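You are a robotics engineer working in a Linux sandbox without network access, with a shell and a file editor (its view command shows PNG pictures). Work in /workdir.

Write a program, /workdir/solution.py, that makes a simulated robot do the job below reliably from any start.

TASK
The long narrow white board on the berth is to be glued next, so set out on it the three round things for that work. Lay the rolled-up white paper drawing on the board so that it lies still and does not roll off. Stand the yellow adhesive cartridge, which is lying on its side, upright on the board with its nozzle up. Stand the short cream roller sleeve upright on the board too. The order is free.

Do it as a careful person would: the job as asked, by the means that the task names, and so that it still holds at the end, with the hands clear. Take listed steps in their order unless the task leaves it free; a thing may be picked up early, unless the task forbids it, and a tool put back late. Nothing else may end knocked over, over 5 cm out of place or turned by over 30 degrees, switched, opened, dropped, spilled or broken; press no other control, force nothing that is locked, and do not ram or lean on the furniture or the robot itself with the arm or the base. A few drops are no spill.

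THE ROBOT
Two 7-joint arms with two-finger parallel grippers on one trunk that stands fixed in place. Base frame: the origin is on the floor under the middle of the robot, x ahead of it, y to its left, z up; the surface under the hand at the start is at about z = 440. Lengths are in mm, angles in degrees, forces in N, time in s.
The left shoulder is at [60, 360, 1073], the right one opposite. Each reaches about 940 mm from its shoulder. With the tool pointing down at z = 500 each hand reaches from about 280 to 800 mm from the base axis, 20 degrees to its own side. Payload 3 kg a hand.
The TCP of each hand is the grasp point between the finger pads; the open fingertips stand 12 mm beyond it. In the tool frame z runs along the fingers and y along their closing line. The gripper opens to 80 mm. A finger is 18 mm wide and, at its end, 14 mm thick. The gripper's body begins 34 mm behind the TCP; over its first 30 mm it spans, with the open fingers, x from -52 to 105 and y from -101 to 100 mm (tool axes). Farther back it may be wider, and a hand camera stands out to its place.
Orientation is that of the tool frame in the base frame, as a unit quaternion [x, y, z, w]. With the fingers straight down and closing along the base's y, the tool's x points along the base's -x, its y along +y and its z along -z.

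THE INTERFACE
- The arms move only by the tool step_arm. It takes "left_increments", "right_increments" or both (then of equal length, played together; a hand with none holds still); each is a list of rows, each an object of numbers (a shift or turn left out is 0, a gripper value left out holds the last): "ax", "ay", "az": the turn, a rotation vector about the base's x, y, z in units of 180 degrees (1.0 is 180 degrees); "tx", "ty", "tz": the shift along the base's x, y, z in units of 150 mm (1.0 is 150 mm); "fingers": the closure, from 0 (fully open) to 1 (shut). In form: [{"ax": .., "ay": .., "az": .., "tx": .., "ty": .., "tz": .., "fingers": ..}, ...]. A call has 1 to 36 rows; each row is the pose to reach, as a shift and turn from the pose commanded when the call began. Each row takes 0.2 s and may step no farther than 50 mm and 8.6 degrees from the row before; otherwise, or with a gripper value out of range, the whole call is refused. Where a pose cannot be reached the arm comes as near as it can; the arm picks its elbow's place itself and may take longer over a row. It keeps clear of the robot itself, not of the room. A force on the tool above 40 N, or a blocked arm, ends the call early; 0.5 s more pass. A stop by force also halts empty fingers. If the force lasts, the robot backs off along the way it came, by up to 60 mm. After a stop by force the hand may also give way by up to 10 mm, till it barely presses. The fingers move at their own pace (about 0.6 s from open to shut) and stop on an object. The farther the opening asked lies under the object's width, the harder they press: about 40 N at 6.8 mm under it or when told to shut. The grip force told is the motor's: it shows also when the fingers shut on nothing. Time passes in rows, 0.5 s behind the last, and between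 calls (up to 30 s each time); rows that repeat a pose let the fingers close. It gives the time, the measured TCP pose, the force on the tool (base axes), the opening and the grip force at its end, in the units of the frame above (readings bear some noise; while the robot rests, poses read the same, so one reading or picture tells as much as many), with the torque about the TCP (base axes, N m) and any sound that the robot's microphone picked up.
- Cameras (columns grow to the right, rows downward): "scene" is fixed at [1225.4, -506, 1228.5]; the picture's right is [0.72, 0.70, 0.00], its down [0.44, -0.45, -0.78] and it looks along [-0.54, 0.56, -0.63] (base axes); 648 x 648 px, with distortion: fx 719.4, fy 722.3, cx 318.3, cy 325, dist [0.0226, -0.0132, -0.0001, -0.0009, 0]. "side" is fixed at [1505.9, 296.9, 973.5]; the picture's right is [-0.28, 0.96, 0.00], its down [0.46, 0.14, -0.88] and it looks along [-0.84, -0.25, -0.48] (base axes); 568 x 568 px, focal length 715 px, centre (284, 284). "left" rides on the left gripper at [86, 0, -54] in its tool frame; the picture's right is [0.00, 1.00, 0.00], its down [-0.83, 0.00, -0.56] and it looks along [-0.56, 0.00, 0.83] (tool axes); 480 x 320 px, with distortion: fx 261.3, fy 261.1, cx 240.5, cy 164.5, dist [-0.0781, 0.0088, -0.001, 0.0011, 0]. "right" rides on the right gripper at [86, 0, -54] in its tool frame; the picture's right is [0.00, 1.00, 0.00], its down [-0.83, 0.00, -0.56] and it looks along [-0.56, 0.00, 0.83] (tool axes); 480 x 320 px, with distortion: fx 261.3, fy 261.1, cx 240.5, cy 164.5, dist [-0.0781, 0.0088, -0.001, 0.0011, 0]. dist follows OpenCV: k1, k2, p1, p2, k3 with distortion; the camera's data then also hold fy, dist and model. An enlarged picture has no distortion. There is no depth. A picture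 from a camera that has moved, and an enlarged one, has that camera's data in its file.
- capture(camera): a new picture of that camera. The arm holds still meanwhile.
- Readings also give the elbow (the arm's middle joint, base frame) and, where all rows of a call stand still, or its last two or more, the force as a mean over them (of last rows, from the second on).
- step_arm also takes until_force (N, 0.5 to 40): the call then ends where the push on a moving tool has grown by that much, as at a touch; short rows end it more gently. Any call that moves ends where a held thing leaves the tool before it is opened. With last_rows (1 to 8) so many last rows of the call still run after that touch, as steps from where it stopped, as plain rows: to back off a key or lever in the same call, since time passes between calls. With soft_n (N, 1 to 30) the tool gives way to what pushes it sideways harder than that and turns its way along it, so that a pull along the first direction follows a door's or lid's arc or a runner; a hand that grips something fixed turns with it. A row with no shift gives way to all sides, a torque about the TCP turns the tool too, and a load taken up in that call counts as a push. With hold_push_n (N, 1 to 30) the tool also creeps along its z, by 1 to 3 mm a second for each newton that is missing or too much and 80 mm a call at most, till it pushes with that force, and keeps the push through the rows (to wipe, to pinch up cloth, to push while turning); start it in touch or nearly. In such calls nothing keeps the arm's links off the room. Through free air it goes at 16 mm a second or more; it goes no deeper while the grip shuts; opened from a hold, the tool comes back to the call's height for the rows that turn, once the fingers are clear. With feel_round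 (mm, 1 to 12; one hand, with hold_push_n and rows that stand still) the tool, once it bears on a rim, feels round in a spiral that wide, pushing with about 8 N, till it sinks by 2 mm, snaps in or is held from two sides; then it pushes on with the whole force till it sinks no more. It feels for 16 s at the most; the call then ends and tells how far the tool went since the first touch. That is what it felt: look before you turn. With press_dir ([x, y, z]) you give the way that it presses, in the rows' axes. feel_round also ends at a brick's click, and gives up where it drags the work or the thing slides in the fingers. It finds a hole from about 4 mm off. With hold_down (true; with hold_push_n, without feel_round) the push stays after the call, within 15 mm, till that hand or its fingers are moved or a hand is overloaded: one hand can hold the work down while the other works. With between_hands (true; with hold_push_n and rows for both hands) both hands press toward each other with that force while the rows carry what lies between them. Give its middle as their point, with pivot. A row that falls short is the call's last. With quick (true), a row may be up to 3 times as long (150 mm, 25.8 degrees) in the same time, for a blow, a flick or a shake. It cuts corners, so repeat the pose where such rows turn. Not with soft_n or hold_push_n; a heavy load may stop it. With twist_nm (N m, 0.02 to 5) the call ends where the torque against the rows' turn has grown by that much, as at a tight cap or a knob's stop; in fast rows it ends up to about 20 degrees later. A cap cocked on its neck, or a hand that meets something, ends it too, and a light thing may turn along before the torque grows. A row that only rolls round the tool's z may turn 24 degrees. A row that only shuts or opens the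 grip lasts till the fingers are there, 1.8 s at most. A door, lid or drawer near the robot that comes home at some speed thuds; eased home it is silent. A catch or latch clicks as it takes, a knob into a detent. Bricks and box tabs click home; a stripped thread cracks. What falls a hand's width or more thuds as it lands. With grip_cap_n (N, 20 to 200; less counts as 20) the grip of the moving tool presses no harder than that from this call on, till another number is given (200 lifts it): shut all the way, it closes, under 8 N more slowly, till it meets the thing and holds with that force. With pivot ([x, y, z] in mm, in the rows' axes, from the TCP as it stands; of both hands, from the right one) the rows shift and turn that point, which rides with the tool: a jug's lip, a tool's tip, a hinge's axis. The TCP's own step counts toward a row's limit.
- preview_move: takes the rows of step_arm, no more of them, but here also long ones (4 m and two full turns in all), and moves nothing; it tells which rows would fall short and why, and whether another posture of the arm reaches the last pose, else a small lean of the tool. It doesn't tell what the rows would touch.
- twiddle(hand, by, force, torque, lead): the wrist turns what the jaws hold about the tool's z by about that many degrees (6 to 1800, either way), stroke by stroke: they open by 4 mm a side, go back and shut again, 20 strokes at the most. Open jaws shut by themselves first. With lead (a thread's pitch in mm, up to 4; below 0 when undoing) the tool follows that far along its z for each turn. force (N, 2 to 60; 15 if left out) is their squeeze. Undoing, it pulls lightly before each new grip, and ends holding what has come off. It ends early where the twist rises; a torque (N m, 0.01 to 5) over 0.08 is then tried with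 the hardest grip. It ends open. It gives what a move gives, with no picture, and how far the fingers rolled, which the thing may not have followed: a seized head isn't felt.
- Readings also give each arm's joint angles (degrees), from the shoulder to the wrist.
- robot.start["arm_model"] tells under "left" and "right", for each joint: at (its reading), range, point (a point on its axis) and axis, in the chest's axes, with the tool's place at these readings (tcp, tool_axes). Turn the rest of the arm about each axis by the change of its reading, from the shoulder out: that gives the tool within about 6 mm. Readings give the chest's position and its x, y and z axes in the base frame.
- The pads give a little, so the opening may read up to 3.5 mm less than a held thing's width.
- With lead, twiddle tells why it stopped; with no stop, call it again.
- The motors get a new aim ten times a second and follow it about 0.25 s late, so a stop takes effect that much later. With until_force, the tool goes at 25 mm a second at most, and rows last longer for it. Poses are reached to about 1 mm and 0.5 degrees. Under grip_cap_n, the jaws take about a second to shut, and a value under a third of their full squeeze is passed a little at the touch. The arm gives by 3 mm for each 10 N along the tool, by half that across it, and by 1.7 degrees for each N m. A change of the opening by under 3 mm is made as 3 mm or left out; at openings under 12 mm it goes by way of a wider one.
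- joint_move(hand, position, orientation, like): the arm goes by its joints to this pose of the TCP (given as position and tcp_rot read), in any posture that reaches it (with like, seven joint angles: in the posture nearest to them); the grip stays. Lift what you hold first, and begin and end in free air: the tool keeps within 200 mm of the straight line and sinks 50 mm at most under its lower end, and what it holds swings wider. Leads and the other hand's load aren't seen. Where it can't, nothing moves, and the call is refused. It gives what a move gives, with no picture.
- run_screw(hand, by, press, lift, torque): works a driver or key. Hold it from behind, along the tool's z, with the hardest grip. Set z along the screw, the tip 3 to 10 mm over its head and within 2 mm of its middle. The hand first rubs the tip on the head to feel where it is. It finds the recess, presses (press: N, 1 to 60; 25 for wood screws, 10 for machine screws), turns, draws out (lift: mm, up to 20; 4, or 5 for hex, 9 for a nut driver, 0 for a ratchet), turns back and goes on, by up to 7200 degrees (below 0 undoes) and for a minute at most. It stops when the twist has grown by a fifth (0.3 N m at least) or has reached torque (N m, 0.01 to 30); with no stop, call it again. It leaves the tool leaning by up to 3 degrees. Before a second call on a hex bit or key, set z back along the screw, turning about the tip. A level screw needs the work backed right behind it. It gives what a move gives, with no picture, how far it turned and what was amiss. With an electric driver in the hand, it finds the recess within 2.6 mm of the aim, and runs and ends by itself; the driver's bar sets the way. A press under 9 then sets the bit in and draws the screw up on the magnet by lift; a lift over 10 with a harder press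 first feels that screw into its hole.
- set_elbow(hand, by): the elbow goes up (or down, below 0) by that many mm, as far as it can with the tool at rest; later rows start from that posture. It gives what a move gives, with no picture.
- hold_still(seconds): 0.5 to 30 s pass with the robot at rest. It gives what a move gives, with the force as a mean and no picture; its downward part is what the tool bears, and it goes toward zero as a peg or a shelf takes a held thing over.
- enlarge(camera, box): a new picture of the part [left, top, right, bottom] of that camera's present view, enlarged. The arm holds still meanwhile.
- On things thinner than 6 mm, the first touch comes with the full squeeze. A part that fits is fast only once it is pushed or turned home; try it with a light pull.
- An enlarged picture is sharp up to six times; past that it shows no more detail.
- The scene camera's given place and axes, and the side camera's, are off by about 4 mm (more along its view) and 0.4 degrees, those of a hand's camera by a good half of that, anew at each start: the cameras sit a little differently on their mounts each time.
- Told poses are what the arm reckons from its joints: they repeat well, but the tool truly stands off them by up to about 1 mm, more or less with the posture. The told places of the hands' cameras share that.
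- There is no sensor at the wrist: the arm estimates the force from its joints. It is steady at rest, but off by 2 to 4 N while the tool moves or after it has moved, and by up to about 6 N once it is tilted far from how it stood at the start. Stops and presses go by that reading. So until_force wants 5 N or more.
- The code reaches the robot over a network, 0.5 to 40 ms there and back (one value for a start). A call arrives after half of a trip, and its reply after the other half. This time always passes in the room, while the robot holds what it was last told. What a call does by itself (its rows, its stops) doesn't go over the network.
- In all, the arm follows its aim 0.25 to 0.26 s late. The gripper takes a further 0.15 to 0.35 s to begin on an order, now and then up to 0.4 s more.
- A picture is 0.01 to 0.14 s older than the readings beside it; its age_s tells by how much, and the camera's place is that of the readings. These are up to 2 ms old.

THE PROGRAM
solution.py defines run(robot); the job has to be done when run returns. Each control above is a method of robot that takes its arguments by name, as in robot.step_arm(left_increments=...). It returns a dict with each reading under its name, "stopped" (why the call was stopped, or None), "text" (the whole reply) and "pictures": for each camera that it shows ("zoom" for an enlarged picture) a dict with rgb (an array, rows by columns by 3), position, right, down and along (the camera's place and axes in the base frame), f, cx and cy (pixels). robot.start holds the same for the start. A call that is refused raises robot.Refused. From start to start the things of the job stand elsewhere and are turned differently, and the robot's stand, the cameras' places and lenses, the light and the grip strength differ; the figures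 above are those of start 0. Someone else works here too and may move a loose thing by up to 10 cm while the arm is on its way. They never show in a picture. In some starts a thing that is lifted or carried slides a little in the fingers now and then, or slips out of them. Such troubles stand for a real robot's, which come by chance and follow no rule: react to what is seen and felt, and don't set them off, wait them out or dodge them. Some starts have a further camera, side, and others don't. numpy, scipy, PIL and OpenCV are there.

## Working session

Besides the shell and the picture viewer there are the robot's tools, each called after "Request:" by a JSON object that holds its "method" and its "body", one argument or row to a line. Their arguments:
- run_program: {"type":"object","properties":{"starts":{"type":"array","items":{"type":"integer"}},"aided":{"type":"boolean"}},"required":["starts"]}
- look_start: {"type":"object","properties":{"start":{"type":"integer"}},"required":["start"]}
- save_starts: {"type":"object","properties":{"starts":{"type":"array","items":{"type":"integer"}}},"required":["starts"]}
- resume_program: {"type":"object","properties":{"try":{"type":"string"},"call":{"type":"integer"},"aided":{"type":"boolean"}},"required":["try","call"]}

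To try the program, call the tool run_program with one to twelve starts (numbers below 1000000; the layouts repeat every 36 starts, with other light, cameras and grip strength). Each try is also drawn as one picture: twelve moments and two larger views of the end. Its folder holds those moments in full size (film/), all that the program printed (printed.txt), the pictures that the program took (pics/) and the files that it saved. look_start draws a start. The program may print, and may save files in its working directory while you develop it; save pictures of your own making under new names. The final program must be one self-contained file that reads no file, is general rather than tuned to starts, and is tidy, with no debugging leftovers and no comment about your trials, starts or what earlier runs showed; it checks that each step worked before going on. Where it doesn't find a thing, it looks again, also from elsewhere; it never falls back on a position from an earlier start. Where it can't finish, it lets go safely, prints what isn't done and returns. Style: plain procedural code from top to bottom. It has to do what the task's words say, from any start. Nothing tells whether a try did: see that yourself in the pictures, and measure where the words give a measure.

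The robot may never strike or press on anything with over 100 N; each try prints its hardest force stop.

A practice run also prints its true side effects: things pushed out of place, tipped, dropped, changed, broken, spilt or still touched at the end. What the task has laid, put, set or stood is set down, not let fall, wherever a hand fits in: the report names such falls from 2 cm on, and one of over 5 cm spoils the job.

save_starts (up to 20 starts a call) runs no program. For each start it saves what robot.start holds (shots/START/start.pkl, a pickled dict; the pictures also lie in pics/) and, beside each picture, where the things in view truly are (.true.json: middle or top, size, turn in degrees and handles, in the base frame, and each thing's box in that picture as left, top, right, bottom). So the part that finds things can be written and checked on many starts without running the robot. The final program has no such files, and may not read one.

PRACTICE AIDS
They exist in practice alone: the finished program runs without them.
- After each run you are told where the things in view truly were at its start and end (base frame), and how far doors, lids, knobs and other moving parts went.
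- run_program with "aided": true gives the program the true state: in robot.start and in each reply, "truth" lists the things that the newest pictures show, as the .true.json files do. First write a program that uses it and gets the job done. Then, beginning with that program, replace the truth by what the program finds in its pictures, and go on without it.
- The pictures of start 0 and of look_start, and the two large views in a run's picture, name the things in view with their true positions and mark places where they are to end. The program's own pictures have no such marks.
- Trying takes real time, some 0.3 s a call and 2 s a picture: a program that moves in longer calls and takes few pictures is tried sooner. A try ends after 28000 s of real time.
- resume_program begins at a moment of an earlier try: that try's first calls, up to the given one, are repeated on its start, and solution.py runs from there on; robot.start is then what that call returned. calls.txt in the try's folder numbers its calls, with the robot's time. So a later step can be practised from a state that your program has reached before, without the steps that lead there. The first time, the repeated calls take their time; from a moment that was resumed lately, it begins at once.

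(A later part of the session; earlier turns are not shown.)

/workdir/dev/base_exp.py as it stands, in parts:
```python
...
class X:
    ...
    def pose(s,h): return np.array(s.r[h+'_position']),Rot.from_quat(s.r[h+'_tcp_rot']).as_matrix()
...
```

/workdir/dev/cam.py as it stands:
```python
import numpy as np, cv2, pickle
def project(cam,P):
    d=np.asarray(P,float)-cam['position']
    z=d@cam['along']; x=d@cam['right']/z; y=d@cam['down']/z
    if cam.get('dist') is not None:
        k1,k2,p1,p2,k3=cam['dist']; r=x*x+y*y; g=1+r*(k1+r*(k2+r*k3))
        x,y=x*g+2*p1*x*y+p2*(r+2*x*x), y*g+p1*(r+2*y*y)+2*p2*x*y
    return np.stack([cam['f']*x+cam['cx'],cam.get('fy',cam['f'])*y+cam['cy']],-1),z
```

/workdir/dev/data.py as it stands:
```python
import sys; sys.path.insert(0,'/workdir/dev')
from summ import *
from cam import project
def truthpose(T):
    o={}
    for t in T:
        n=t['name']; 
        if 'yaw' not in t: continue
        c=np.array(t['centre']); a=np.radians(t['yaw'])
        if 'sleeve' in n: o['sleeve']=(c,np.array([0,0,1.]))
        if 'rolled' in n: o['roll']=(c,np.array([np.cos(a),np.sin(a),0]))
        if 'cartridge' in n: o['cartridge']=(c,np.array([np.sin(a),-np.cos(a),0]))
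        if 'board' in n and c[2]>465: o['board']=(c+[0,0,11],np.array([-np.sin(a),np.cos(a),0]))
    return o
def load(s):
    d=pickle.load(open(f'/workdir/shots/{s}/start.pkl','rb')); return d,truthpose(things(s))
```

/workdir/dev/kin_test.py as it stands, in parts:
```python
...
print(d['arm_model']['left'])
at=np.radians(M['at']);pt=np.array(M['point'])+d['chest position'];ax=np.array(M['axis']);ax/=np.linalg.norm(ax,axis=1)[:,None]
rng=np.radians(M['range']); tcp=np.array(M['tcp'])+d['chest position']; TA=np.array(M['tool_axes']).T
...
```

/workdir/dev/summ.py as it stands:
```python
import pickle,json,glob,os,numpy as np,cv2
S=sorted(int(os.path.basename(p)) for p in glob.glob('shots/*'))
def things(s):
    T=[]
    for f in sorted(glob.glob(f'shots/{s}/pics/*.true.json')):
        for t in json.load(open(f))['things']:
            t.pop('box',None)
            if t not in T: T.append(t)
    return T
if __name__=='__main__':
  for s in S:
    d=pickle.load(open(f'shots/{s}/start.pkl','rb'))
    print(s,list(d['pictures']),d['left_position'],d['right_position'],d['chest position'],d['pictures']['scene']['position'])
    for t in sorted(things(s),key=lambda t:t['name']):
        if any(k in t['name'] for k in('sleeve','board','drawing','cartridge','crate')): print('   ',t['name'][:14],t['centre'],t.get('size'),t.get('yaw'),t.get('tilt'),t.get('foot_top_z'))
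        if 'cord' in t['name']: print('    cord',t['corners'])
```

View /workdir/out/a.jpg

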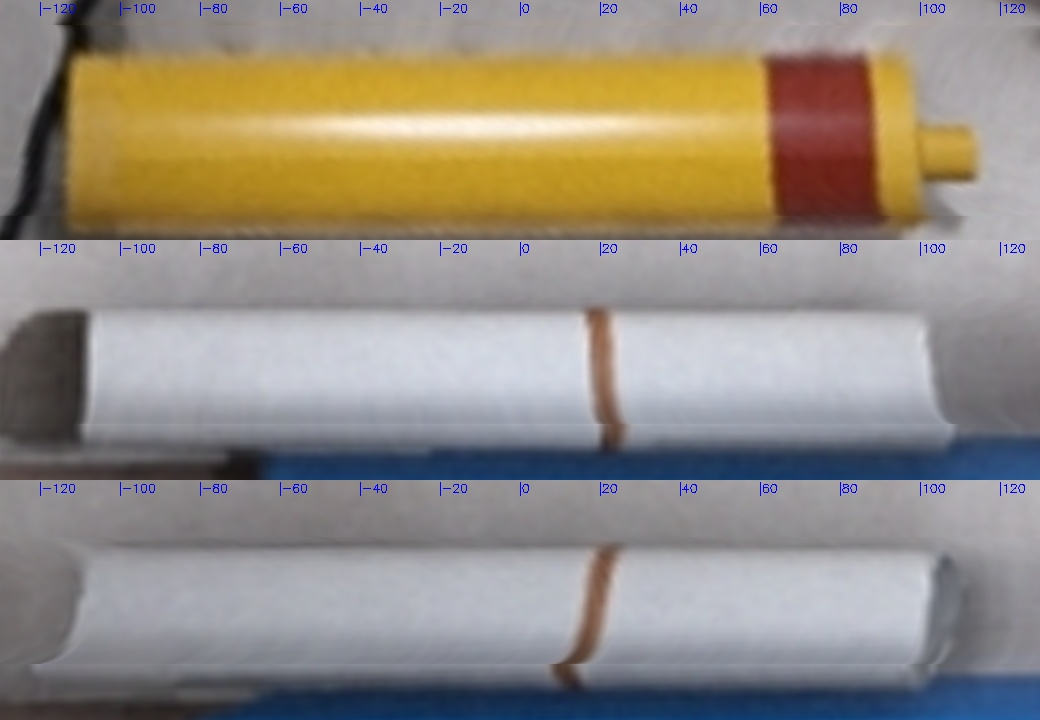

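```bash
cd /workdir; mkdir -p src; cat > src/a_base.py <<'E'
"""Set out the paper roll, the roller sleeve and the adhesive cartridge on the white board.

The board, the things and what is in the way are found by fitting their shapes to the
pictures. Each pick and place is planned with a model of the arms, and each thing is set
down by touch and looked at afterwards. Lengths are in mm, angles in radians unless named.
"""
import cv2
import numpy as np
from scipy import ndimage
from scipy.spatial.transform import Rotation

HANDS = ('right', 'left')
UP = np.array([0.0, 0.0, 1.0])
BERTH_Z = 440.0
BOARD_LENGTH, BOARD_WIDTH, BOARD_THICKNESS = 840.0, 105.0, 22.0
BOARD_Z = BERTH_Z + 2 * BOARD_THICKNESS          # the board lies on a second one

# The things as cylinders, in the order of work: the lowest first, the tallest last.
# The cartridge's axis points to its nozzle, the roll's to the side of its rubber band.
SHAPES = {
    'roll': dict(radius=16.0, half=105.0, barrel=(-105.0, 105.0), band=22.0, stands=False, squeeze=20),
    'sleeve': dict(radius=18.0, half=50.0, barrel=(-50.0, 50.0), band=None, stands=True, squeeze=20),
    'cartridge': dict(radius=23.5, half=116.0, barrel=(-116.0, 99.0), band=(62.0, 89.0), stands=True, squeeze=40),
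}


# ---------------------------------------------------------------- small helpers

def unit(v):
    return v / np.maximum(np.linalg.norm(v, axis=-1, keepdims=True), 1e-9)


def dot(a, b):
    return np.sum(a * b, axis=-1)


def ramp(x, zero, one):
    return np.clip((x - zero) / (one - zero), 0.0, 1.0)


def lack(value, wanted):
    """Squared share by which a value stays under the wanted one."""
    return np.maximum(0.0, 1.0 - value / wanted) ** 2


def direction(yaw, pitch=0.0):
    yaw, pitch = np.broadcast_arrays(yaw, pitch)
    return np.stack([np.cos(yaw) * np.cos(pitch), np.sin(yaw) * np.cos(pitch), np.sin(pitch)], axis=-1)


def turn(vector):
    return Rotation.from_rotvec(vector).as_matrix()


def turn_between(start, end):
    return Rotation.from_matrix(end @ np.swapaxes(start, -1, -2)).as_rotvec()


def tool_frame(yaw_deg, lean_deg):
    """The tool pointing down, leaned toward its camera's side and then turned about the vertical."""
    return Rotation.from_euler('ZY', [yaw_deg, lean_deg], degrees=True).as_matrix() @ np.diag([-1.0, 1.0, -1.0])


def minimise(cost, guess, spread, rounds=8, count=120):
    """Cross-entropy search; cost takes many parameter rows at once."""
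    random = np.random.default_rng(0)
    best = mean = np.array(guess, float)
    spread = np.array(spread, float)
    for _ in range(rounds):
        trials = np.vstack([best, mean, mean + spread * random.standard_normal((count, len(mean)))])
        values = cost(trials)
        elite = trials[np.argsort(values)[:count // 8]]
        best, mean, spread = elite[0], elite.mean(axis=0), 0.3 * spread + 0.8 * elite.std(axis=0)
    return best, values.min()


# ---------------------------------------------------------------- model of the arms

# Balls (x, y, z, radius in the tool frame) that cover the gripper, its camera and the flange.
PALM_BALLS = np.array(
    [(x, y, -46, 12) for x in (-15, 15) for y in (-90, -60, -30, 0, 30, 60, 90)]
    + [(0, y, -75, 32) for y in (-70, -25, 25, 70)]
    + [(-36, 0, -52, 17), (86, 0, -54, 20), (55, 0, -82, 12), (-5, -50, -122, 35), (-5, 50, -122, 35),
       (0, 0, -128, 48), (0, 0, -170, 48), (0, 0, -215, 52)], float)


def finger_balls(opening):
    return np.array([(x, side * (opening / 2 + y), z, radius) for side in (-1, 1)
                     for x, y, z, radius in ((-3, 7, 5, 7), (3, 7, 5, 7), (0, 10, -11, 10), (0, 13, -26, 13))], float)


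def read_arm(start, hand):
    model = start['arm_model'][hand]
    origin, axes = np.array(start['chest position']), np.array(start['chest axes'])
    return dict(hand=hand, at=np.radians(model['at']), range=np.radians(model['range']),
                point=origin + np.array(model['point']) @ axes, axis=unit(np.array(model['axis']) @ axes),
                tcp=origin + np.array(model['tcp']) @ axes,
                tool=Rotation.from_matrix((np.array(model['tool_axes']) @ axes).T).as_matrix())


def forward(arm, joints):
    """Tool places, tool frames, joint points and joint axes for rows of joint angles."""
    frame, shift = np.eye(3)[None], np.zeros((len(joints), 3))
    points, axes = np.empty((2, len(joints), 7, 3))
    for i in range(7):
        points[:, i], axes[:, i] = frame @ arm['point'][i] + shift, frame @ arm['axis'][i]
        cross = np.cross(np.eye(3), arm['axis'][i])
        angle = (joints[:, i] - arm['at'][i])[:, None, None]
        frame = frame @ (np.eye(3) + np.sin(angle) * cross + (1 - np.cos(angle)) * (cross @ cross))
        shift = points[:, i] - frame @ arm['point'][i]
    return frame @ arm['tcp'] + shift, frame @ arm['tool'], points, axes


def joint_step(arm, joints, place, frame, wish=0.0):
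    """The least joint motion toward the poses, as the robot makes it, plus what it can of a wished one."""
    tcp, tool, points, axes = forward(arm, joints)
    slopes = np.concatenate([np.cross(axes, tcp[:, None] - points) / 300, axes], axis=2)
    error = np.concatenate([(place - tcp) / 300, turn_between(tool, frame)], axis=1)
    size = np.linalg.norm(error, axis=1, keepdims=True)
    wish = wish + np.zeros_like(joints)
    rest = error / np.maximum(1.0, size / 0.4) - np.einsum('nji,nj->ni', slopes, wish)
    square = np.swapaxes(slopes, 1, 2) @ slopes + (1e-4 + 0.05 * size[:, :, None] ** 2) * np.eye(6)
    return joints + wish + (slopes @ np.linalg.solve(square, rest[:, :, None]))[:, :, 0], 300 * size[:, 0]


def arm_balls(arm, joints):
    """Balls that cover wrist and forearm, for rows of joint angles."""
    _, _, points, axes = forward(arm, joints)
    elbow, wrist = points[:, 3], points[:, 5]
    centres = [wrist + 30 * axes[:, 5], wrist - 30 * axes[:, 5]]
    centres += [wrist + share * (elbow - wrist) for share in (0.2, 0.4, 0.6, 0.8, 1.0)]
    return np.stack(centres, axis=1), np.array([58.0, 58.0, 72.0, 66.0, 66.0, 66.0, 75.0])


def place_balls(balls, place, frame):
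    return place[..., None, :] + balls[:, :3] @ np.swapaxes(frame, -1, -2)


def pose_of(job, hand):
    reading = job['reading']
    return np.array(reading[hand + '_position']), Rotation.from_quat(reading[hand + '_tcp_rot']).as_matrix()


def joints_of(job, hand):
    return np.radians(job['reading'][hand + '_joint angles'])


def opening_of(job, hand):
    return job['reading'][hand + '_gripper_width']


def whole_arm_balls(job, hand):
    balls = np.vstack([PALM_BALLS, finger_balls(opening_of(job, hand))])
    centres, radii = arm_balls(job['arms'][hand], joints_of(job, hand)[None])
    return np.vstack([place_balls(balls, *pose_of(job, hand)), centres[0]]), np.r_[balls[:, 3], radii]


E
cat > src/b_see.py <<'E'
# ---------------------------------------------------------------- pictures

def project(view, points):
    """Pixels of points; those behind or far beside the camera fall outside the picture."""
    axes = np.array([view['right'], view['down'], view['along']], np.float32)
    local = (points - view['position']).astype(np.float32) @ axes.T
    depth = np.maximum(local[..., 2], 1e-3)
    x, y = np.clip(local[..., 0] / depth, -9, 9), np.clip(local[..., 1] / depth, -9, 9)
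    r = np.minimum(x * x + y * y, 2.0)
    k1, k2, p1, p2, k3 = (float(k) for k in view['dist'])
    gain = 1 + r * (k1 + r * (k2 + r * k3))
    return np.stack([view['f'] * (x * gain + 2 * p1 * x * y + p2 * (r + 2 * x * x)) + view['cx'],
                     view['fy'] * (y * gain + 2 * p2 * x * y + p1 * (r + 2 * y * y)) + view['cy']],
                    axis=-1).astype(np.float32)


def cast(view, pixels, height):
    """Where the rays through pixels meet a level plane (very far off if they miss it)."""
    matrix = np.array([[view['f'], 0, view['cx']], [0, view['fy'], view['cy']], [0, 0, 1]])
    flat = cv2.undistortPoints(np.array(pixels, float).reshape(-1, 1, 2), matrix, view['dist'])[:, 0]
    rays = view['along'] + flat[:, :1] * view['right'] + flat[:, 1:] * view['down']
    return view['position'] + rays * ((height - view['position'][2]) / np.minimum(rays[:, 2:], -1e-3))


def sample(view, points, image=None):
    """Values of a picture's maps at points, with the channels first."""
    image = view['maps'] if image is None else image
    pixels = project(view, points).reshape(-1, 2)
    padded = np.vstack([pixels, np.zeros((-len(pixels) % 1024, 2), np.float32)]).reshape(-1, 1024, 2)
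    values = cv2.remap(image, padded, None, cv2.INTER_LINEAR).reshape(padded.size // 2, -1)[:len(pixels)]
    return np.ascontiguousarray(values.T).reshape(-1, *points.shape[:-1])


def pixel_size(view, point):
    return max(dot(point - view['position'], view['along']), 40.0) / view['f']


def blank_balls(view, mask, centres, radii):
    for centre, radius, pixel in zip(centres, radii, project(view, centres)):
        depth = dot(centre - view['position'], view['along'])
        if depth > radius and np.linalg.norm(centre - view['position']) < 2 * depth:
            cv2.circle(mask, (int(pixel[0]), int(pixel[1])), int(1.15 * radius * view['f'] / depth) + 2, 0, -1)


def robot_free(job, view):
    """1 where the picture is not covered by the robot."""
    free = np.ones(view['rgb'].shape[:2], np.uint8)
    for hand in HANDS:
        if hand != view['camera']:
            blank_balls(view, free, *whole_arm_balls(job, hand))
            continue
        place, frame = pose_of(job, hand)
        for side in (-1, 1):
            corners = np.array([(x, side * (opening_of(job, hand) / 2 + y), z) for x in (-13, 14) for y, z in
                                ((-3, 14), (19, 14), (-3, -12), (30, -22), (3, -36), (36, -36))])
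            cv2.fillConvexPoly(free, cv2.convexHull(project(view, place + corners @ frame.T).astype(np.int32)), 0)
    return free


def make_view(job, camera, picture):
    """A picture with four maps: red over green, green over blue, lightness (all against the berth) and free."""
    view = {key: np.array(picture[key], float) for key in ('position', 'right', 'down', 'along')}
    view.update(camera=camera, rgb=picture['rgb'], f=float(picture['f']), fy=float(picture.get('fy', picture['f'])),
                cx=float(picture['cx']), cy=float(picture['cy']), slack=4.0 if camera in HANDS else 9.0,
                dist=np.zeros(5) if picture.get('dist') is None else np.array(picture['dist'], float))
    rgb = view['rgb'].astype(np.float32)
    soft = np.log(cv2.GaussianBlur(rgb, (0, 0), 0.9) + 6)
    light = np.log(cv2.GaussianBlur(rgb.mean(axis=2), (0, 0), 0.6) + 6)
    maps = np.dstack([soft[..., 0] - soft[..., 1], soft[..., 1] - soft[..., 2], light, robot_free(job, view)])
    plain = (np.abs(maps[..., :2]).max(axis=2) < 0.2) & (light > np.log(80)) & (maps[..., 3] > 0)
    burnt = ramp(rgb.min(axis=2), 240, 254)
    neutral = np.median(maps[plain & (burnt == 0)], axis=0) if (plain & (burnt == 0)).sum() > 500 else [0, 0, 5.1]
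    maps[..., :2] -= (1 - burnt[..., None]) * neutral[:2]
    maps[..., 2] -= neutral[2]
    view['maps'] = maps.astype(np.float32)
    return view


def is_yellow(s):
    return ramp(s[1], 0.3, 0.6) * ramp(s[1] - s[0], 0.1, 0.35)


def is_red(s):
    return ramp(s[0], 0.3, 0.55) * ramp(s[0] - s[1], -0.1, 0.15)


def is_cream(s):
    return ramp(s[1], 0.05, 0.13) * ramp(s[1] - s[0], 0.02, 0.08) * ramp(s[1], 0.45, 0.33) * ramp(s[2], -1.8, -1.3)


def is_white(s):
    return ramp(np.hypot(s[0] + 0.02, s[1] + 0.01), 0.13, 0.05) * ramp(s[2], -1.5, -0.9)


def is_brown(s):
    return ramp(s[0], 0.06, 0.15) * ramp(s[1], 0.01, 0.08) * ramp(s[0], 0.5, 0.35) * ramp(s[1], 0.45, 0.3)


def contrast(inner, outer):
    step = np.sqrt(((inner[0] + inner[1] - outer[0] - outer[1]) / 0.1) ** 2 + ((inner[2] - outer[2]) / 0.12) ** 2)
    return step ** 2 / (1 + step ** 2)


# ---------------------------------------------------------------- how well a shape fits the pictures

def across_edge(view, points, tangents, centres, reach):
    """Samples just inside and just outside a convex outline."""
    out = unit(np.cross(tangents, points - view['position']))
    out *= np.sign(dot(out, points - centres[:, None]))[..., None] * reach
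    inner, outer = sample(view, points - out), sample(view, points + out)
    return inner, outer, inner[3] * outer[3]


def cylinder_clues(view, name, centres, axes, reach):
    """For many poses of a thing: a list of (share, agreement from 0 to 1, seen from 0 to 1)."""
    shape = SHAPES[name]
    radius, (low, high) = shape['radius'], shape['barrel']
    height = dot(view['position'] - centres, axes)[:, None]
    beside = view['position'] - centres - height * axes
    facing, axis = unit(beside)[:, None], axes[:, None]
    sideways = np.cross(axis, facing)
    graze = np.arccos(np.minimum(radius / np.linalg.norm(beside, axis=1, keepdims=True), 0.99))

    def radial(angle):
        return np.cos(angle)[..., None] * facing + np.sin(angle)[..., None] * sideways

    def skin(along, angle):
        along, angle = np.broadcast_arrays(along, angle)
        return centres[:, None] + along[..., None] * axis + radius * radial(angle)

    stations = np.linspace(low + 6, high - 6, 12)
    sides = across_edge(view, skin(np.tile(stations, 2), graze * np.repeat([-1, 1], 12)), axis, centres, reach)
    fan, ends_at = np.tile(np.linspace(-0.75, 0.75, 5), 2), np.repeat([low, high], 5)
    faces_us = (height - ends_at) * np.sign(ends_at) > 0
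    angles = np.where(faces_us, np.pi + fan * (np.pi - graze), fan * graze)
    ends = across_edge(view, skin(ends_at, angles), radial(angles + np.pi / 2), centres, reach)
    body = sample(view, skin(np.repeat(stations[::2], 3), graze * np.tile([-0.5, 0.0, 0.5], 6)))
    around = graze * np.array([-0.55, -0.2, 0.2, 0.55])

    if name == 'sleeve':
        return [(share, is_cream(inner) * (1 - is_cream(outer)), seen) for share, (inner, outer, seen)
                in ((0.45, sides), (0.3, ends))] + [(0.25, is_cream(body), body[3])]
    if name == 'cartridge':
        clues = [(share, np.maximum(is_yellow(inner), is_red(inner)) * (1 - is_yellow(outer)), seen)
                 for share, (inner, outer, seen) in ((0.45, sides), (0.1, ends))]
        clues.append((0.2, np.maximum(is_yellow(body), is_red(body)), body[3]))
        for share, edge, way in ((0.2, shape['band'][0], 1), (0.05, shape['band'][1], -1)):
            red, yellow = (sample(view, skin(edge + way * step, around)) for step in (reach, -min(reach, 6)))
            clues.append((share, is_red(red) * is_yellow(yellow), red[3] * yellow[3]))
        return clues
    clues = [(0.45, is_white(sides[0]) * contrast(*sides[:2]), sides[2]), (0.15, contrast(*ends[:2]), ends[2]),
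             (0.1, is_white(body), body[3])]
    shifts = np.r_[-reach - 7, reach + 7, np.arange(-(reach // 3), reach // 3 + 1) * 3]
    band = np.stack([sample(view, skin(shape['band'] + shift, around)) for shift in shifts], axis=1)
    warmth = band[0] + band[1]
    stripe = ramp(warmth[2:].max(axis=0) - warmth[:2].max(axis=0), 0.03, 0.22)
    return clues + [(0.3, stripe * is_white(band[:, 0]) * is_white(band[:, 1]), band[3].min(axis=0))]


def board_clues(view, centres, axes, reach):
    """The same for poses of the board: a white top with edges all round and brown sawn sides."""
    along, across = axes[:, None], np.cross(UP, axes)[:, None]
    clues = []
    for share, tangent, normal, length, width, count in ((0.33, along, across, BOARD_LENGTH, BOARD_WIDTH, 20),
                                                         (0.07, across, along, BOARD_WIDTH, BOARD_LENGTH, 4)):
        stations = ((np.arange(count) + 0.5) / count - 0.5)[:, None] * length
        for out in (normal, -normal):
            edge = centres[:, None] + stations * tangent + out * width / 2
            inner, outer, seen = across_edge(view, edge, tangent, centres, reach)
            shows = ramp(dot(unit(view['position'] - edge), out), 0.05, 0.2)
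            side = sample(view, edge - UP * BOARD_THICKNESS / 2)
            agreement = contrast(inner, outer) * (1 - shows * (1 - 0.5 * is_brown(side) - 0.5 * is_brown(outer)))
            clues.append((share, is_white(inner) * agreement, seen))
    top = sample(view, centres[:, None] + np.linspace(-0.45, 0.45, 15)[:, None] * BOARD_LENGTH * along)
    return clues + [(0.2, is_white(top) * ramp(top[2], -0.9, -0.1), top[3])]


def match(views, name, centres, axes, fine=False):
    """Agreement of poses with the pictures, from 0 to 1; it is drawn down where little is seen."""
    total, weight = np.zeros((2, len(centres)))
    for view in views:
        size = pixel_size(view, centres.mean(axis=0))
        reach = max(1.3 * size, 1.5) if fine else view['slack']
        clues = (board_clues(view, centres, axes, reach) if name == 'board'
                 else cylinder_clues(view, name, centres, axes, reach))
        trust = 1.0 if view['camera'] in HANDS else 0.6
        for share, agreement, seen in clues:
            total += trust * share * (agreement * seen).mean(axis=1)
            weight += trust * share * seen.mean(axis=1)
    return total / np.maximum(weight + 0.03, 0.45)


# ---------------------------------------------------------------- finding the board and the things

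def in_workspace(points):
    return (points[:, 0] > 0) & (np.hypot(points[:, 0], points[:, 1]) < 1150)


def on_board(board, points):
    """Points along and across the board, from its middle."""
    offset = points - board['centre']
    return dot(offset, board['axis']), dot(offset, np.cross(UP, board['axis']))


def support_height(board, points):
    along, across = on_board(board, points)
    return np.where((np.abs(along) < BOARD_LENGTH / 2) & (np.abs(across) < BOARD_WIDTH / 2), BOARD_Z, BERTH_Z)


def poses_from(job, name, standing, rows):
    """Poses at rest for rows of x, y, yaw and pitch."""
    centres = np.c_[rows[:, :2], np.full(len(rows), BOARD_Z)]
    if name == 'board':
        return centres, direction(rows[:, 2])
    shape = SHAPES[name]
    if standing:
        centres[:, 2] = support_height(job['board'], centres) + shape['half']
        return centres, np.tile(UP, (len(rows), 1))
    axes = direction(rows[:, 2], rows[:, 3])
    offsets = np.linspace(*shape['barrel'], 15)[:, None] * axes[:, None]
    ground = support_height(job['board'], centres[:, None] + offsets)
    centres[:, 2] = (ground - offsets[..., 2]).max(axis=1) + shape['radius'] * np.cos(rows[:, 3])
    return centres, axes


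def refine(job, views, name, standing, row, fine):
    """The best pose at rest near a guess."""
    def cost(rows):
        slant = 0.25 * np.abs(rows[:, 3]) if name == 'roll' else 0.6 * np.abs(rows[:, 3])
        return slant - match(views, name, *poses_from(job, name, standing, rows), fine)

    spread = np.array([12, 12, 0.02, 0] if name == 'board' else [8, 8, 0, 0] if standing else [8, 8, 0.1, 0.06])
    row, _ = minimise(cost, row, spread * (0.35 if fine else 1.0), rounds=8 if fine else 6, count=100)
    centres, axes = poses_from(job, name, standing, row[None])
    return dict(name=name, standing=standing, row=row, centre=centres[0], axis=axes[0],
                match=match(views, name, centres, axes)[0])


def board_guesses(view):
    """Rows for the board beside each long border between white and brown."""
    maps = np.moveaxis(view['maps'], 2, 0)
    brown = (is_brown(maps) > 0.5).astype(np.uint8)
    border = (cv2.dilate(brown, np.ones((3, 3))) > brown) & (maps[3] > 0) & (maps[2] > -0.8)
    lines = cv2.HoughLinesP(border.astype(np.uint8), 1, np.pi / 360, 35, minLineLength=60, maxLineGap=12)
    rows = []
    for line in [] if lines is None else lines[:40]:
        ends = cast(view, line.reshape(2, 2), BOARD_Z)
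        if in_workspace(ends).any():
            axis = unit(ends[1] - ends[0])
            away = np.cross(UP, axis) * np.sign(dot(np.cross(UP, axis), ends[0] - view['position']))
            rows += [np.r_[(ends.mean(axis=0) + away * BOARD_WIDTH / 2 + axis * slide)[:2],
                           np.arctan2(axis[1], axis[0]), 0.0] for slide in range(-360, 361, 40)]
    return [(False, row) for row in rows]


def thing_guesses(view, name):
    """Rows for a thing, lying and standing, at each patch of its colour (the roll: of its rubber band)."""
    maps, shape = np.moveaxis(view['maps'], 2, 0), SHAPES[name]
    middle = cast(view, [view['cx'], view['cy']], BERTH_Z)[0]
    size = min(pixel_size(view, middle), 2.5)
    if name == 'roll':
        warmth, box = maps[0] + maps[1], np.ones((int(14 / size) | 1,) * 2)
        around = cv2.morphologyEx(warmth, cv2.MORPH_OPEN, box)
        mask = (warmth - around > 0.1) & (np.abs(around + 0.04) < 0.1) & (maps[2] > -1.4) & (maps[0] > 0.04)
        limits = (25, 700)
    else:
        colour = is_yellow(maps) if name == 'cartridge' else is_cream(maps)
        mask = cv2.morphologyEx((colour > 0.5).astype(np.uint8), cv2.MORPH_OPEN, np.ones((int(8 / size) | 1,) * 2)) > 0
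        limits = (600, 40000) if name == 'cartridge' else (200, 12000)
    _, _, stats, middles = cv2.connectedComponentsWithStats((mask & (maps[3] > 0)).astype(np.uint8))
    guesses = []
    for index in 1 + np.argsort(-stats[1:, 4])[:40]:
        for ground in (BERTH_Z, BOARD_Z):
            spot = cast(view, middles[index], ground + shape['radius'] * (1.7 if name == 'roll' else 1.0))
            if not (in_workspace(spot)[0] and limits[0] < stats[index, 4] * pixel_size(view, spot[0]) ** 2 < limits[1]):
                continue
            slides = dict(roll=[-22], sleeve=[0], cartridge=[-20, 25, 65])[name]
            guesses += [(False, np.r_[(spot[0] + slide * direction(yaw))[:2], yaw, 0.0])
                        for yaw in np.radians(np.arange(0, 360, 10)) for slide in slides]
            if shape['stands']:
                guesses += [(True, np.r_[cast(view, middles[index], ground + share * shape['half'])[0, :2], 0.0, 0.0])
                            for share in (0.5, 0.75, 1.0, 1.25, 1.5)]
    return guesses


def search(job, views, name):
    """The best pose of the board or of a thing anywhere in these pictures, or None."""
    guesses = [guess for view in views
               for guess in (board_guesses(view) if name == 'board' else thing_guesses(view, name))]
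    found = []
    for standing in (False, True):
        rows = np.array([row for stands, row in guesses if stands == standing]).reshape(-1, 4)
        if len(rows):
            values = match(views, name, *poses_from(job, name, standing, rows))
            for _ in range(2 if standing else 4):
                best = rows[np.argmax(values)]
                if values.max() > 0.2:
                    found.append(refine(job, views, name, standing, best, False))
                alike = (np.linalg.norm(rows[:, :2] - best[:2], axis=1) < 30) & (np.cos(rows[:, 2] - best[2]) > 0.9)
                values[alike] = -1
    return max(found, key=lambda pose: pose['match'], default=None)


E
cat > dev/t_see.py <<'E'
import sys,time; sys.path.insert(0,'/workdir/dev')
from data import *
exec(open('/workdir/src/a_base.py').read()+open('/workdir/src/b_see.py').read())
def err(f,T,k):
    if f is None: return '   none        '
    if k not in T: return '   ?           '
    p,a=T[k]; d=f['centre']-p; ang=np.degrees(np.arccos(min(1,abs(f['axis']@a) if k in('board','sleeve') else f['axis']@a)))
    al=d@a; return f"{f['match']:.2f} {al:4.0f}{np.linalg.norm(d-al*a):4.0f}{ang:4.0f}"+('*' if np.linalg.norm(d)>25 or ang>12 else ' ')
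if __name__=='__main__':
  for s in S[int(sys.argv[1])::int(sys.argv[2])]:
    d,T=load(s); job=dict(reading=d,arms={h:read_arm(d,h) for h in HANDS}); t0=time.time()
    V=[make_view(job,c,p) for c,p in d['pictures'].items() if c in sys.argv[3].split(',')]
    b=search(job,V,'board'); job['board']=dict(centre=T['board'][0],axis=T['board'][1])
    print(f'{s:2d}',err(b,T,'board'),*['| '+err(search(job,V,k),T,k) for k in SHAPES],f'{time.time()-t0:.1f}s')
E
export OMP_NUM_THREADS=1; python3 dev/t_see.py 0 1 scene,left,right > out/1.txt & python3 dev/t_see.py 0 1 scene > out/2.txt; wait; paste out/1.txt out/2.txt
```

```text
 0 0.77   -2   3   0  | 0.67  380 120 127* | 0.83    0   3   0  | 0.86    6   2   3  1.5s	 0 0.83   -2   3   1  | 0.63 -230 671  73* | 0.95    0  12   0  | 0.95    7   4   2  0.7s
 1 0.76   -5   1   0  | 0.84   11   3   1  | 0.84    0   1   0  | 0.86   -3   1   0  1.4s	 1 0.74   -4   1   0  | 0.84   11   3   1  | 0.93  -32  25  90* | 0.92  -10   1   1  0.6s
 2 0.78   11   1   0  | 0.89    3   1   3  | 0.88    0   3   0  | 0.88   -0   3   2  1.6s	 2 0.82   12   7   0  | 0.84    8   1   3  | 0.93  -32  34  90* | 0.89  -15   3   1  0.6s
 3 0.79    0   3   0  | 0.89   -1   2   1  | 0.81    0   4   0  | 0.88    1   4   0  1.8s	 3 0.82  -16   4   1  | 0.89   -1   2   1  | 0.88    0   9   0  | 0.91    4   4   0  0.6s
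 4 0.67   -1   1   0  | 0.77   -5  10   1  | 0.85    0   3   0  | 0.83   -1   3   0  1.7s	 4 0.78    4   8   0  | 0.78   -2   7   4  | 0.91  -27   9  84* | 0.91  -13   8   1  0.5s
 5 0.72   -5   0   0  | 0.85    1   0   1  | 0.93  -32 607  90* | 0.89   -0   2   0  1.8s	 5 0.82    2   5   1  | 0.76  622 150 175* | 0.93  -32  43  90* | 0.95    6   7   4  0.5s
 6 0.80   18   1   0  | 0.78    2   3   1  | 0.75    0   2   0  | 0.65    2   4   3  1.2s	 6 0.83    7   2   0  | 0.87    1   8   3  | 0.95    0  11   0  | 0.93  -11   8   3  0.7s
 7 0.67 -30381262  14* | 0.79   10   4  17* | 0.93  -32  60  90* | 0.89   20   4   1  1.2s	 7 0.67 -30381262  14* | 0.79   10   4  17* | 0.93  -32  60  90* | 0.90   19   5   1  0.6s
 8 0.68  -10   3   0  | 0.85    6  12   1  | 0.85    0   3   0  | 0.92    3   5   0  1.4s	 8 0.76   -9   4   2  | 0.88    3  12   0  | 0.95    0   5   0  | 0.50    1   2   3  0.7s
 9 0.79   -9   1   0  | 0.88    3  14   4  | 0.82    0   6   0  | 0.92    8   4   1  1.3s	 9 0.83  -12   5   0  | 0.88    3  14   4  | 0.94    0  12   0  | 0.90   13   2   1  0.6s
10 0.74    3   3   0  | 0.82    4  11   4  | 0.84    0   4   0  | 0.83    1   3   0  1.2s	10 0.77   31  11   1* | 0.89    5  11   3  | 0.92    0  15   0  | 0.92   -1  11   3  0.6s
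11 0.60    4   1   1  | 0.88  -12   5   2  | 0.86    0   2   0  | 0.72   -1   2   1  1.2s	11 0.78    5  24   0  | 0.88  -12   5   2  | 0.93    0  15   0  | 0.72    2   9   3  0.5s
12 0.80   -8   2   0  | 0.85   -7   3   1  | 0.81    0   3   0  | 0.73    4   2   1  1.3s	12 0.80  -13  12   0  | 0.85   -7   3   1  | 0.93  -32  41  90* | 0.61    3   2   4  0.5s
13 0.85    4   3   0  | 0.84    8  11   6  | 0.85    0   2   0  | 0.93   -1   4   1  1.2s	13 0.82   -1   5   0  | 0.83    8  11   4  | 0.92  -32  39  90* | 0.93    5   2   1  0.6s
14 0.71  113   0   0* | 0.80   -2   8   4  | 0.82    0   1   0  | 0.74   -5   2   1  1.7s	14 0.77   77   1   1* | 0.75   29  10 177* | 0.93    0  21   0  | 0.88    9   5   2  0.5s
15 0.81    0   1   0  | 0.85   46   2 175* | 0.88    0   4   0  | 0.91   -1   4   1  2.3s	15 0.81   -7   1   0  | 0.84   19   7   4  | 0.93  -32  30  90* | 0.88    2   4   1  0.6s
16 0.76   -6   2   0  | 0.87   -8   5   2  | 0.87    0   3   0  | 0.94    1   2   3  1.5s	16 0.84   -6   6   1  | 0.86    0   5   1  | 0.89    0   6   0  | 0.90   -1   4   2  0.5s
17 0.67    0   5   0  | 0.76  -24  19   4* | 0.88  -32 439  90* | 0.80   -0  10   3  1.2s	17 0.81   -0  14   0  | 0.74  -24  17   0* | 0.89    0  24   0  | 0.73    0  16   3  0.5s
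18 0.74   -7   3   0  | 0.85    2   7   6  | 0.85    0   1   0  | 0.96   -0   2   2  1.3s	18 0.86   -9   2   2  | 0.88  -15  15   0  | 0.88    0   7   0  | 0.94   -1   4   2  0.5s
19 0.75    5   1   0  | 0.78    9   2   1  | 0.74    0   2   0  | 0.89    3   3   2  1.4s	19 0.76  -13  13   0  | 0.78    9   2   1  | 0.91    0  11   0  | 0.83    3   1   2  0.5s
21 0.77   -4   1   0  | 0.78    5   6   3  | 0.83    0   2   0  | 0.76   -1   1   1  1.8s	21 0.78   -6   5   0  | 0.78    5   6   3  | 0.90    0   2   0  | 0.89   -4   2   5  0.5s
22 0.66   -4   0   0  | 0.76    2   9   6  | 0.85    0   4   0  | 0.86    1   2   2  1.3s	22 0.78   17   1   0  | 0.77    0  10   9  | 0.93  -32  20  90* | 0.78   -1   2   3  0.5s
23 0.79    8   3   0  | 0.84    3   4   5  | 0.73    0   2   0  | 0.75   -2   1   1  1.2s	23 0.77 -112   1   0* | 0.85   -1  13   4  | 0.95    0   6   0  | 0.84   -5   1   3  0.5s
25 0.78   -4   3   0  | 0.85    1   2   3  | 0.86    0   2   0  | 0.84   -1   1   3  1.3s	25 0.84    3   3   1  | 0.85    1   2   3  | 0.94    0   3   0  | 0.88  -11   1   1  0.5s
26 0.67   -1   3   0  | 0.86   -4   9   1  | 0.71    0   8   0  | 0.80   -3   2   4  1.1s	26 0.83   17   6   0  | 0.86   -4   9   1  | 0.91  -32  30  90* | 0.92   -8   9   1  0.5s
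27 0.82   -9   1   0  | 0.74  -23  12   2* | 0.80    0   3   0  | 0.91   20   5   3  1.3s	27 0.26   66 287  28* | 0.74  -23  12   2* | 0.91  -32  62  90* | 0.94   20   7   2  0.4s
28 0.75    3   1   0  | 0.82   -1   2   1  | 0.74    0   1   0  | 0.76   -1   1   0  1.1s	28 0.82    3  12   1  | 0.88   -6  13  11  | 0.91  -32  55  90* | 0.89    4  10   2  0.5s
30 0.70   -1   0   0  | 0.84  -15   9   2  | 0.83    0   2   0  | 0.87    2   2   1  1.2s	30 0.70   -0   2   0  | 0.84  -15   9   2  | 0.91    0  19   0  | 0.87    1   5   2  0.8s
31 0.66    1   2   0  | 0.85    5   6   1  | 0.92    0   1   0  | 0.70    0   7   1  1.3s	31 0.34  421 368  88* | 0.85    4  10   1  | 0.92  -32  20  90* | 0.92  -16   2   1  1.1s
32 0.56   15   0   0  | 0.54   -4 504 115* | 0.70    0   2   0  | 0.93    1   9   5  1.2s	32 0.47   -9   6   0  | 0.69   34 532 100* | 0.93    0  23   0  | 0.58    0  20   2  0.9s
33 0.73   -4   2   0  | 0.85   -3   9   4  | 0.89    0   2   0  | 0.85   13   2   0  1.3s	33 0.88   -8   6   0  | 0.85   -4   8   7  | 0.95    0   8   0  | 0.90    4   2   2  1.0s
34 0.64    4   3   1  | 0.82   11  23   2* | 0.77    0   2   0  | 0.83    7   5   3  1.3s	34 0.83    5   7   0  | 0.82   11  23   2* | 0.93  -32  19  90* | 0.95   14  16   3  1.0s
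35 0.62    4   4   0  | 0.82  -10   1   7  | 0.93  -32 598  90* | 0.91   -2   7   5  1.2s	35 0.84  -28   3   0* | 0.82  -10   1   7  | 0.93  -32  47  90* | 0.95   -7   3   1  0.9s
36 0.68   -3   1   0  | 0.76   44   5 177* | 0.82    0   3   0  | 0.79   -3   3   0  1.2s	36 0.82    7   1   1  | 0.70   49   7 177* | 0.91    0   1   0  | 0.92   -9   1   3  0.5s
43 0.57 -391  12   0* | 0.79  361  63 167* | 0.71    0   7   0  | 0.67   -2  10   9  1.4s	43 0.82   10  13   1  | 0.89    6  14   2  | 0.92    0  16   0  | 0.93   -4  17   1  0.5s
49 0.75  152   1   0* | 0.85   -2   4   1  | 0.83    0 371   0* | 0.89   -2   2   1  1.3s	49 0.65  138   5   0* | 0.85   -2   4   1  | 0.83    0 371   0* | 0.93   -2   5   1  0.5s
56 0.68    2   1   0  | 0.82    4  10   2  | 0.84    0   3   0  | 0.76   -1   1   0  1.5s	56 0.82    7   1   1  | 0.74    5   9   3  | 0.88  -31  36  89* | 0.83  -16   2   1  0.5s
60 0.70   -2   1   0  | 0.84   -2   6   0  | 0.85    0   2   0  | 0.84   -2   1   0  1.5s	60 0.82    2   3   1  | 0.87   -7   5   2  | 0.90    0   9   0  | 0.86   -6   6   1  0.8s
```

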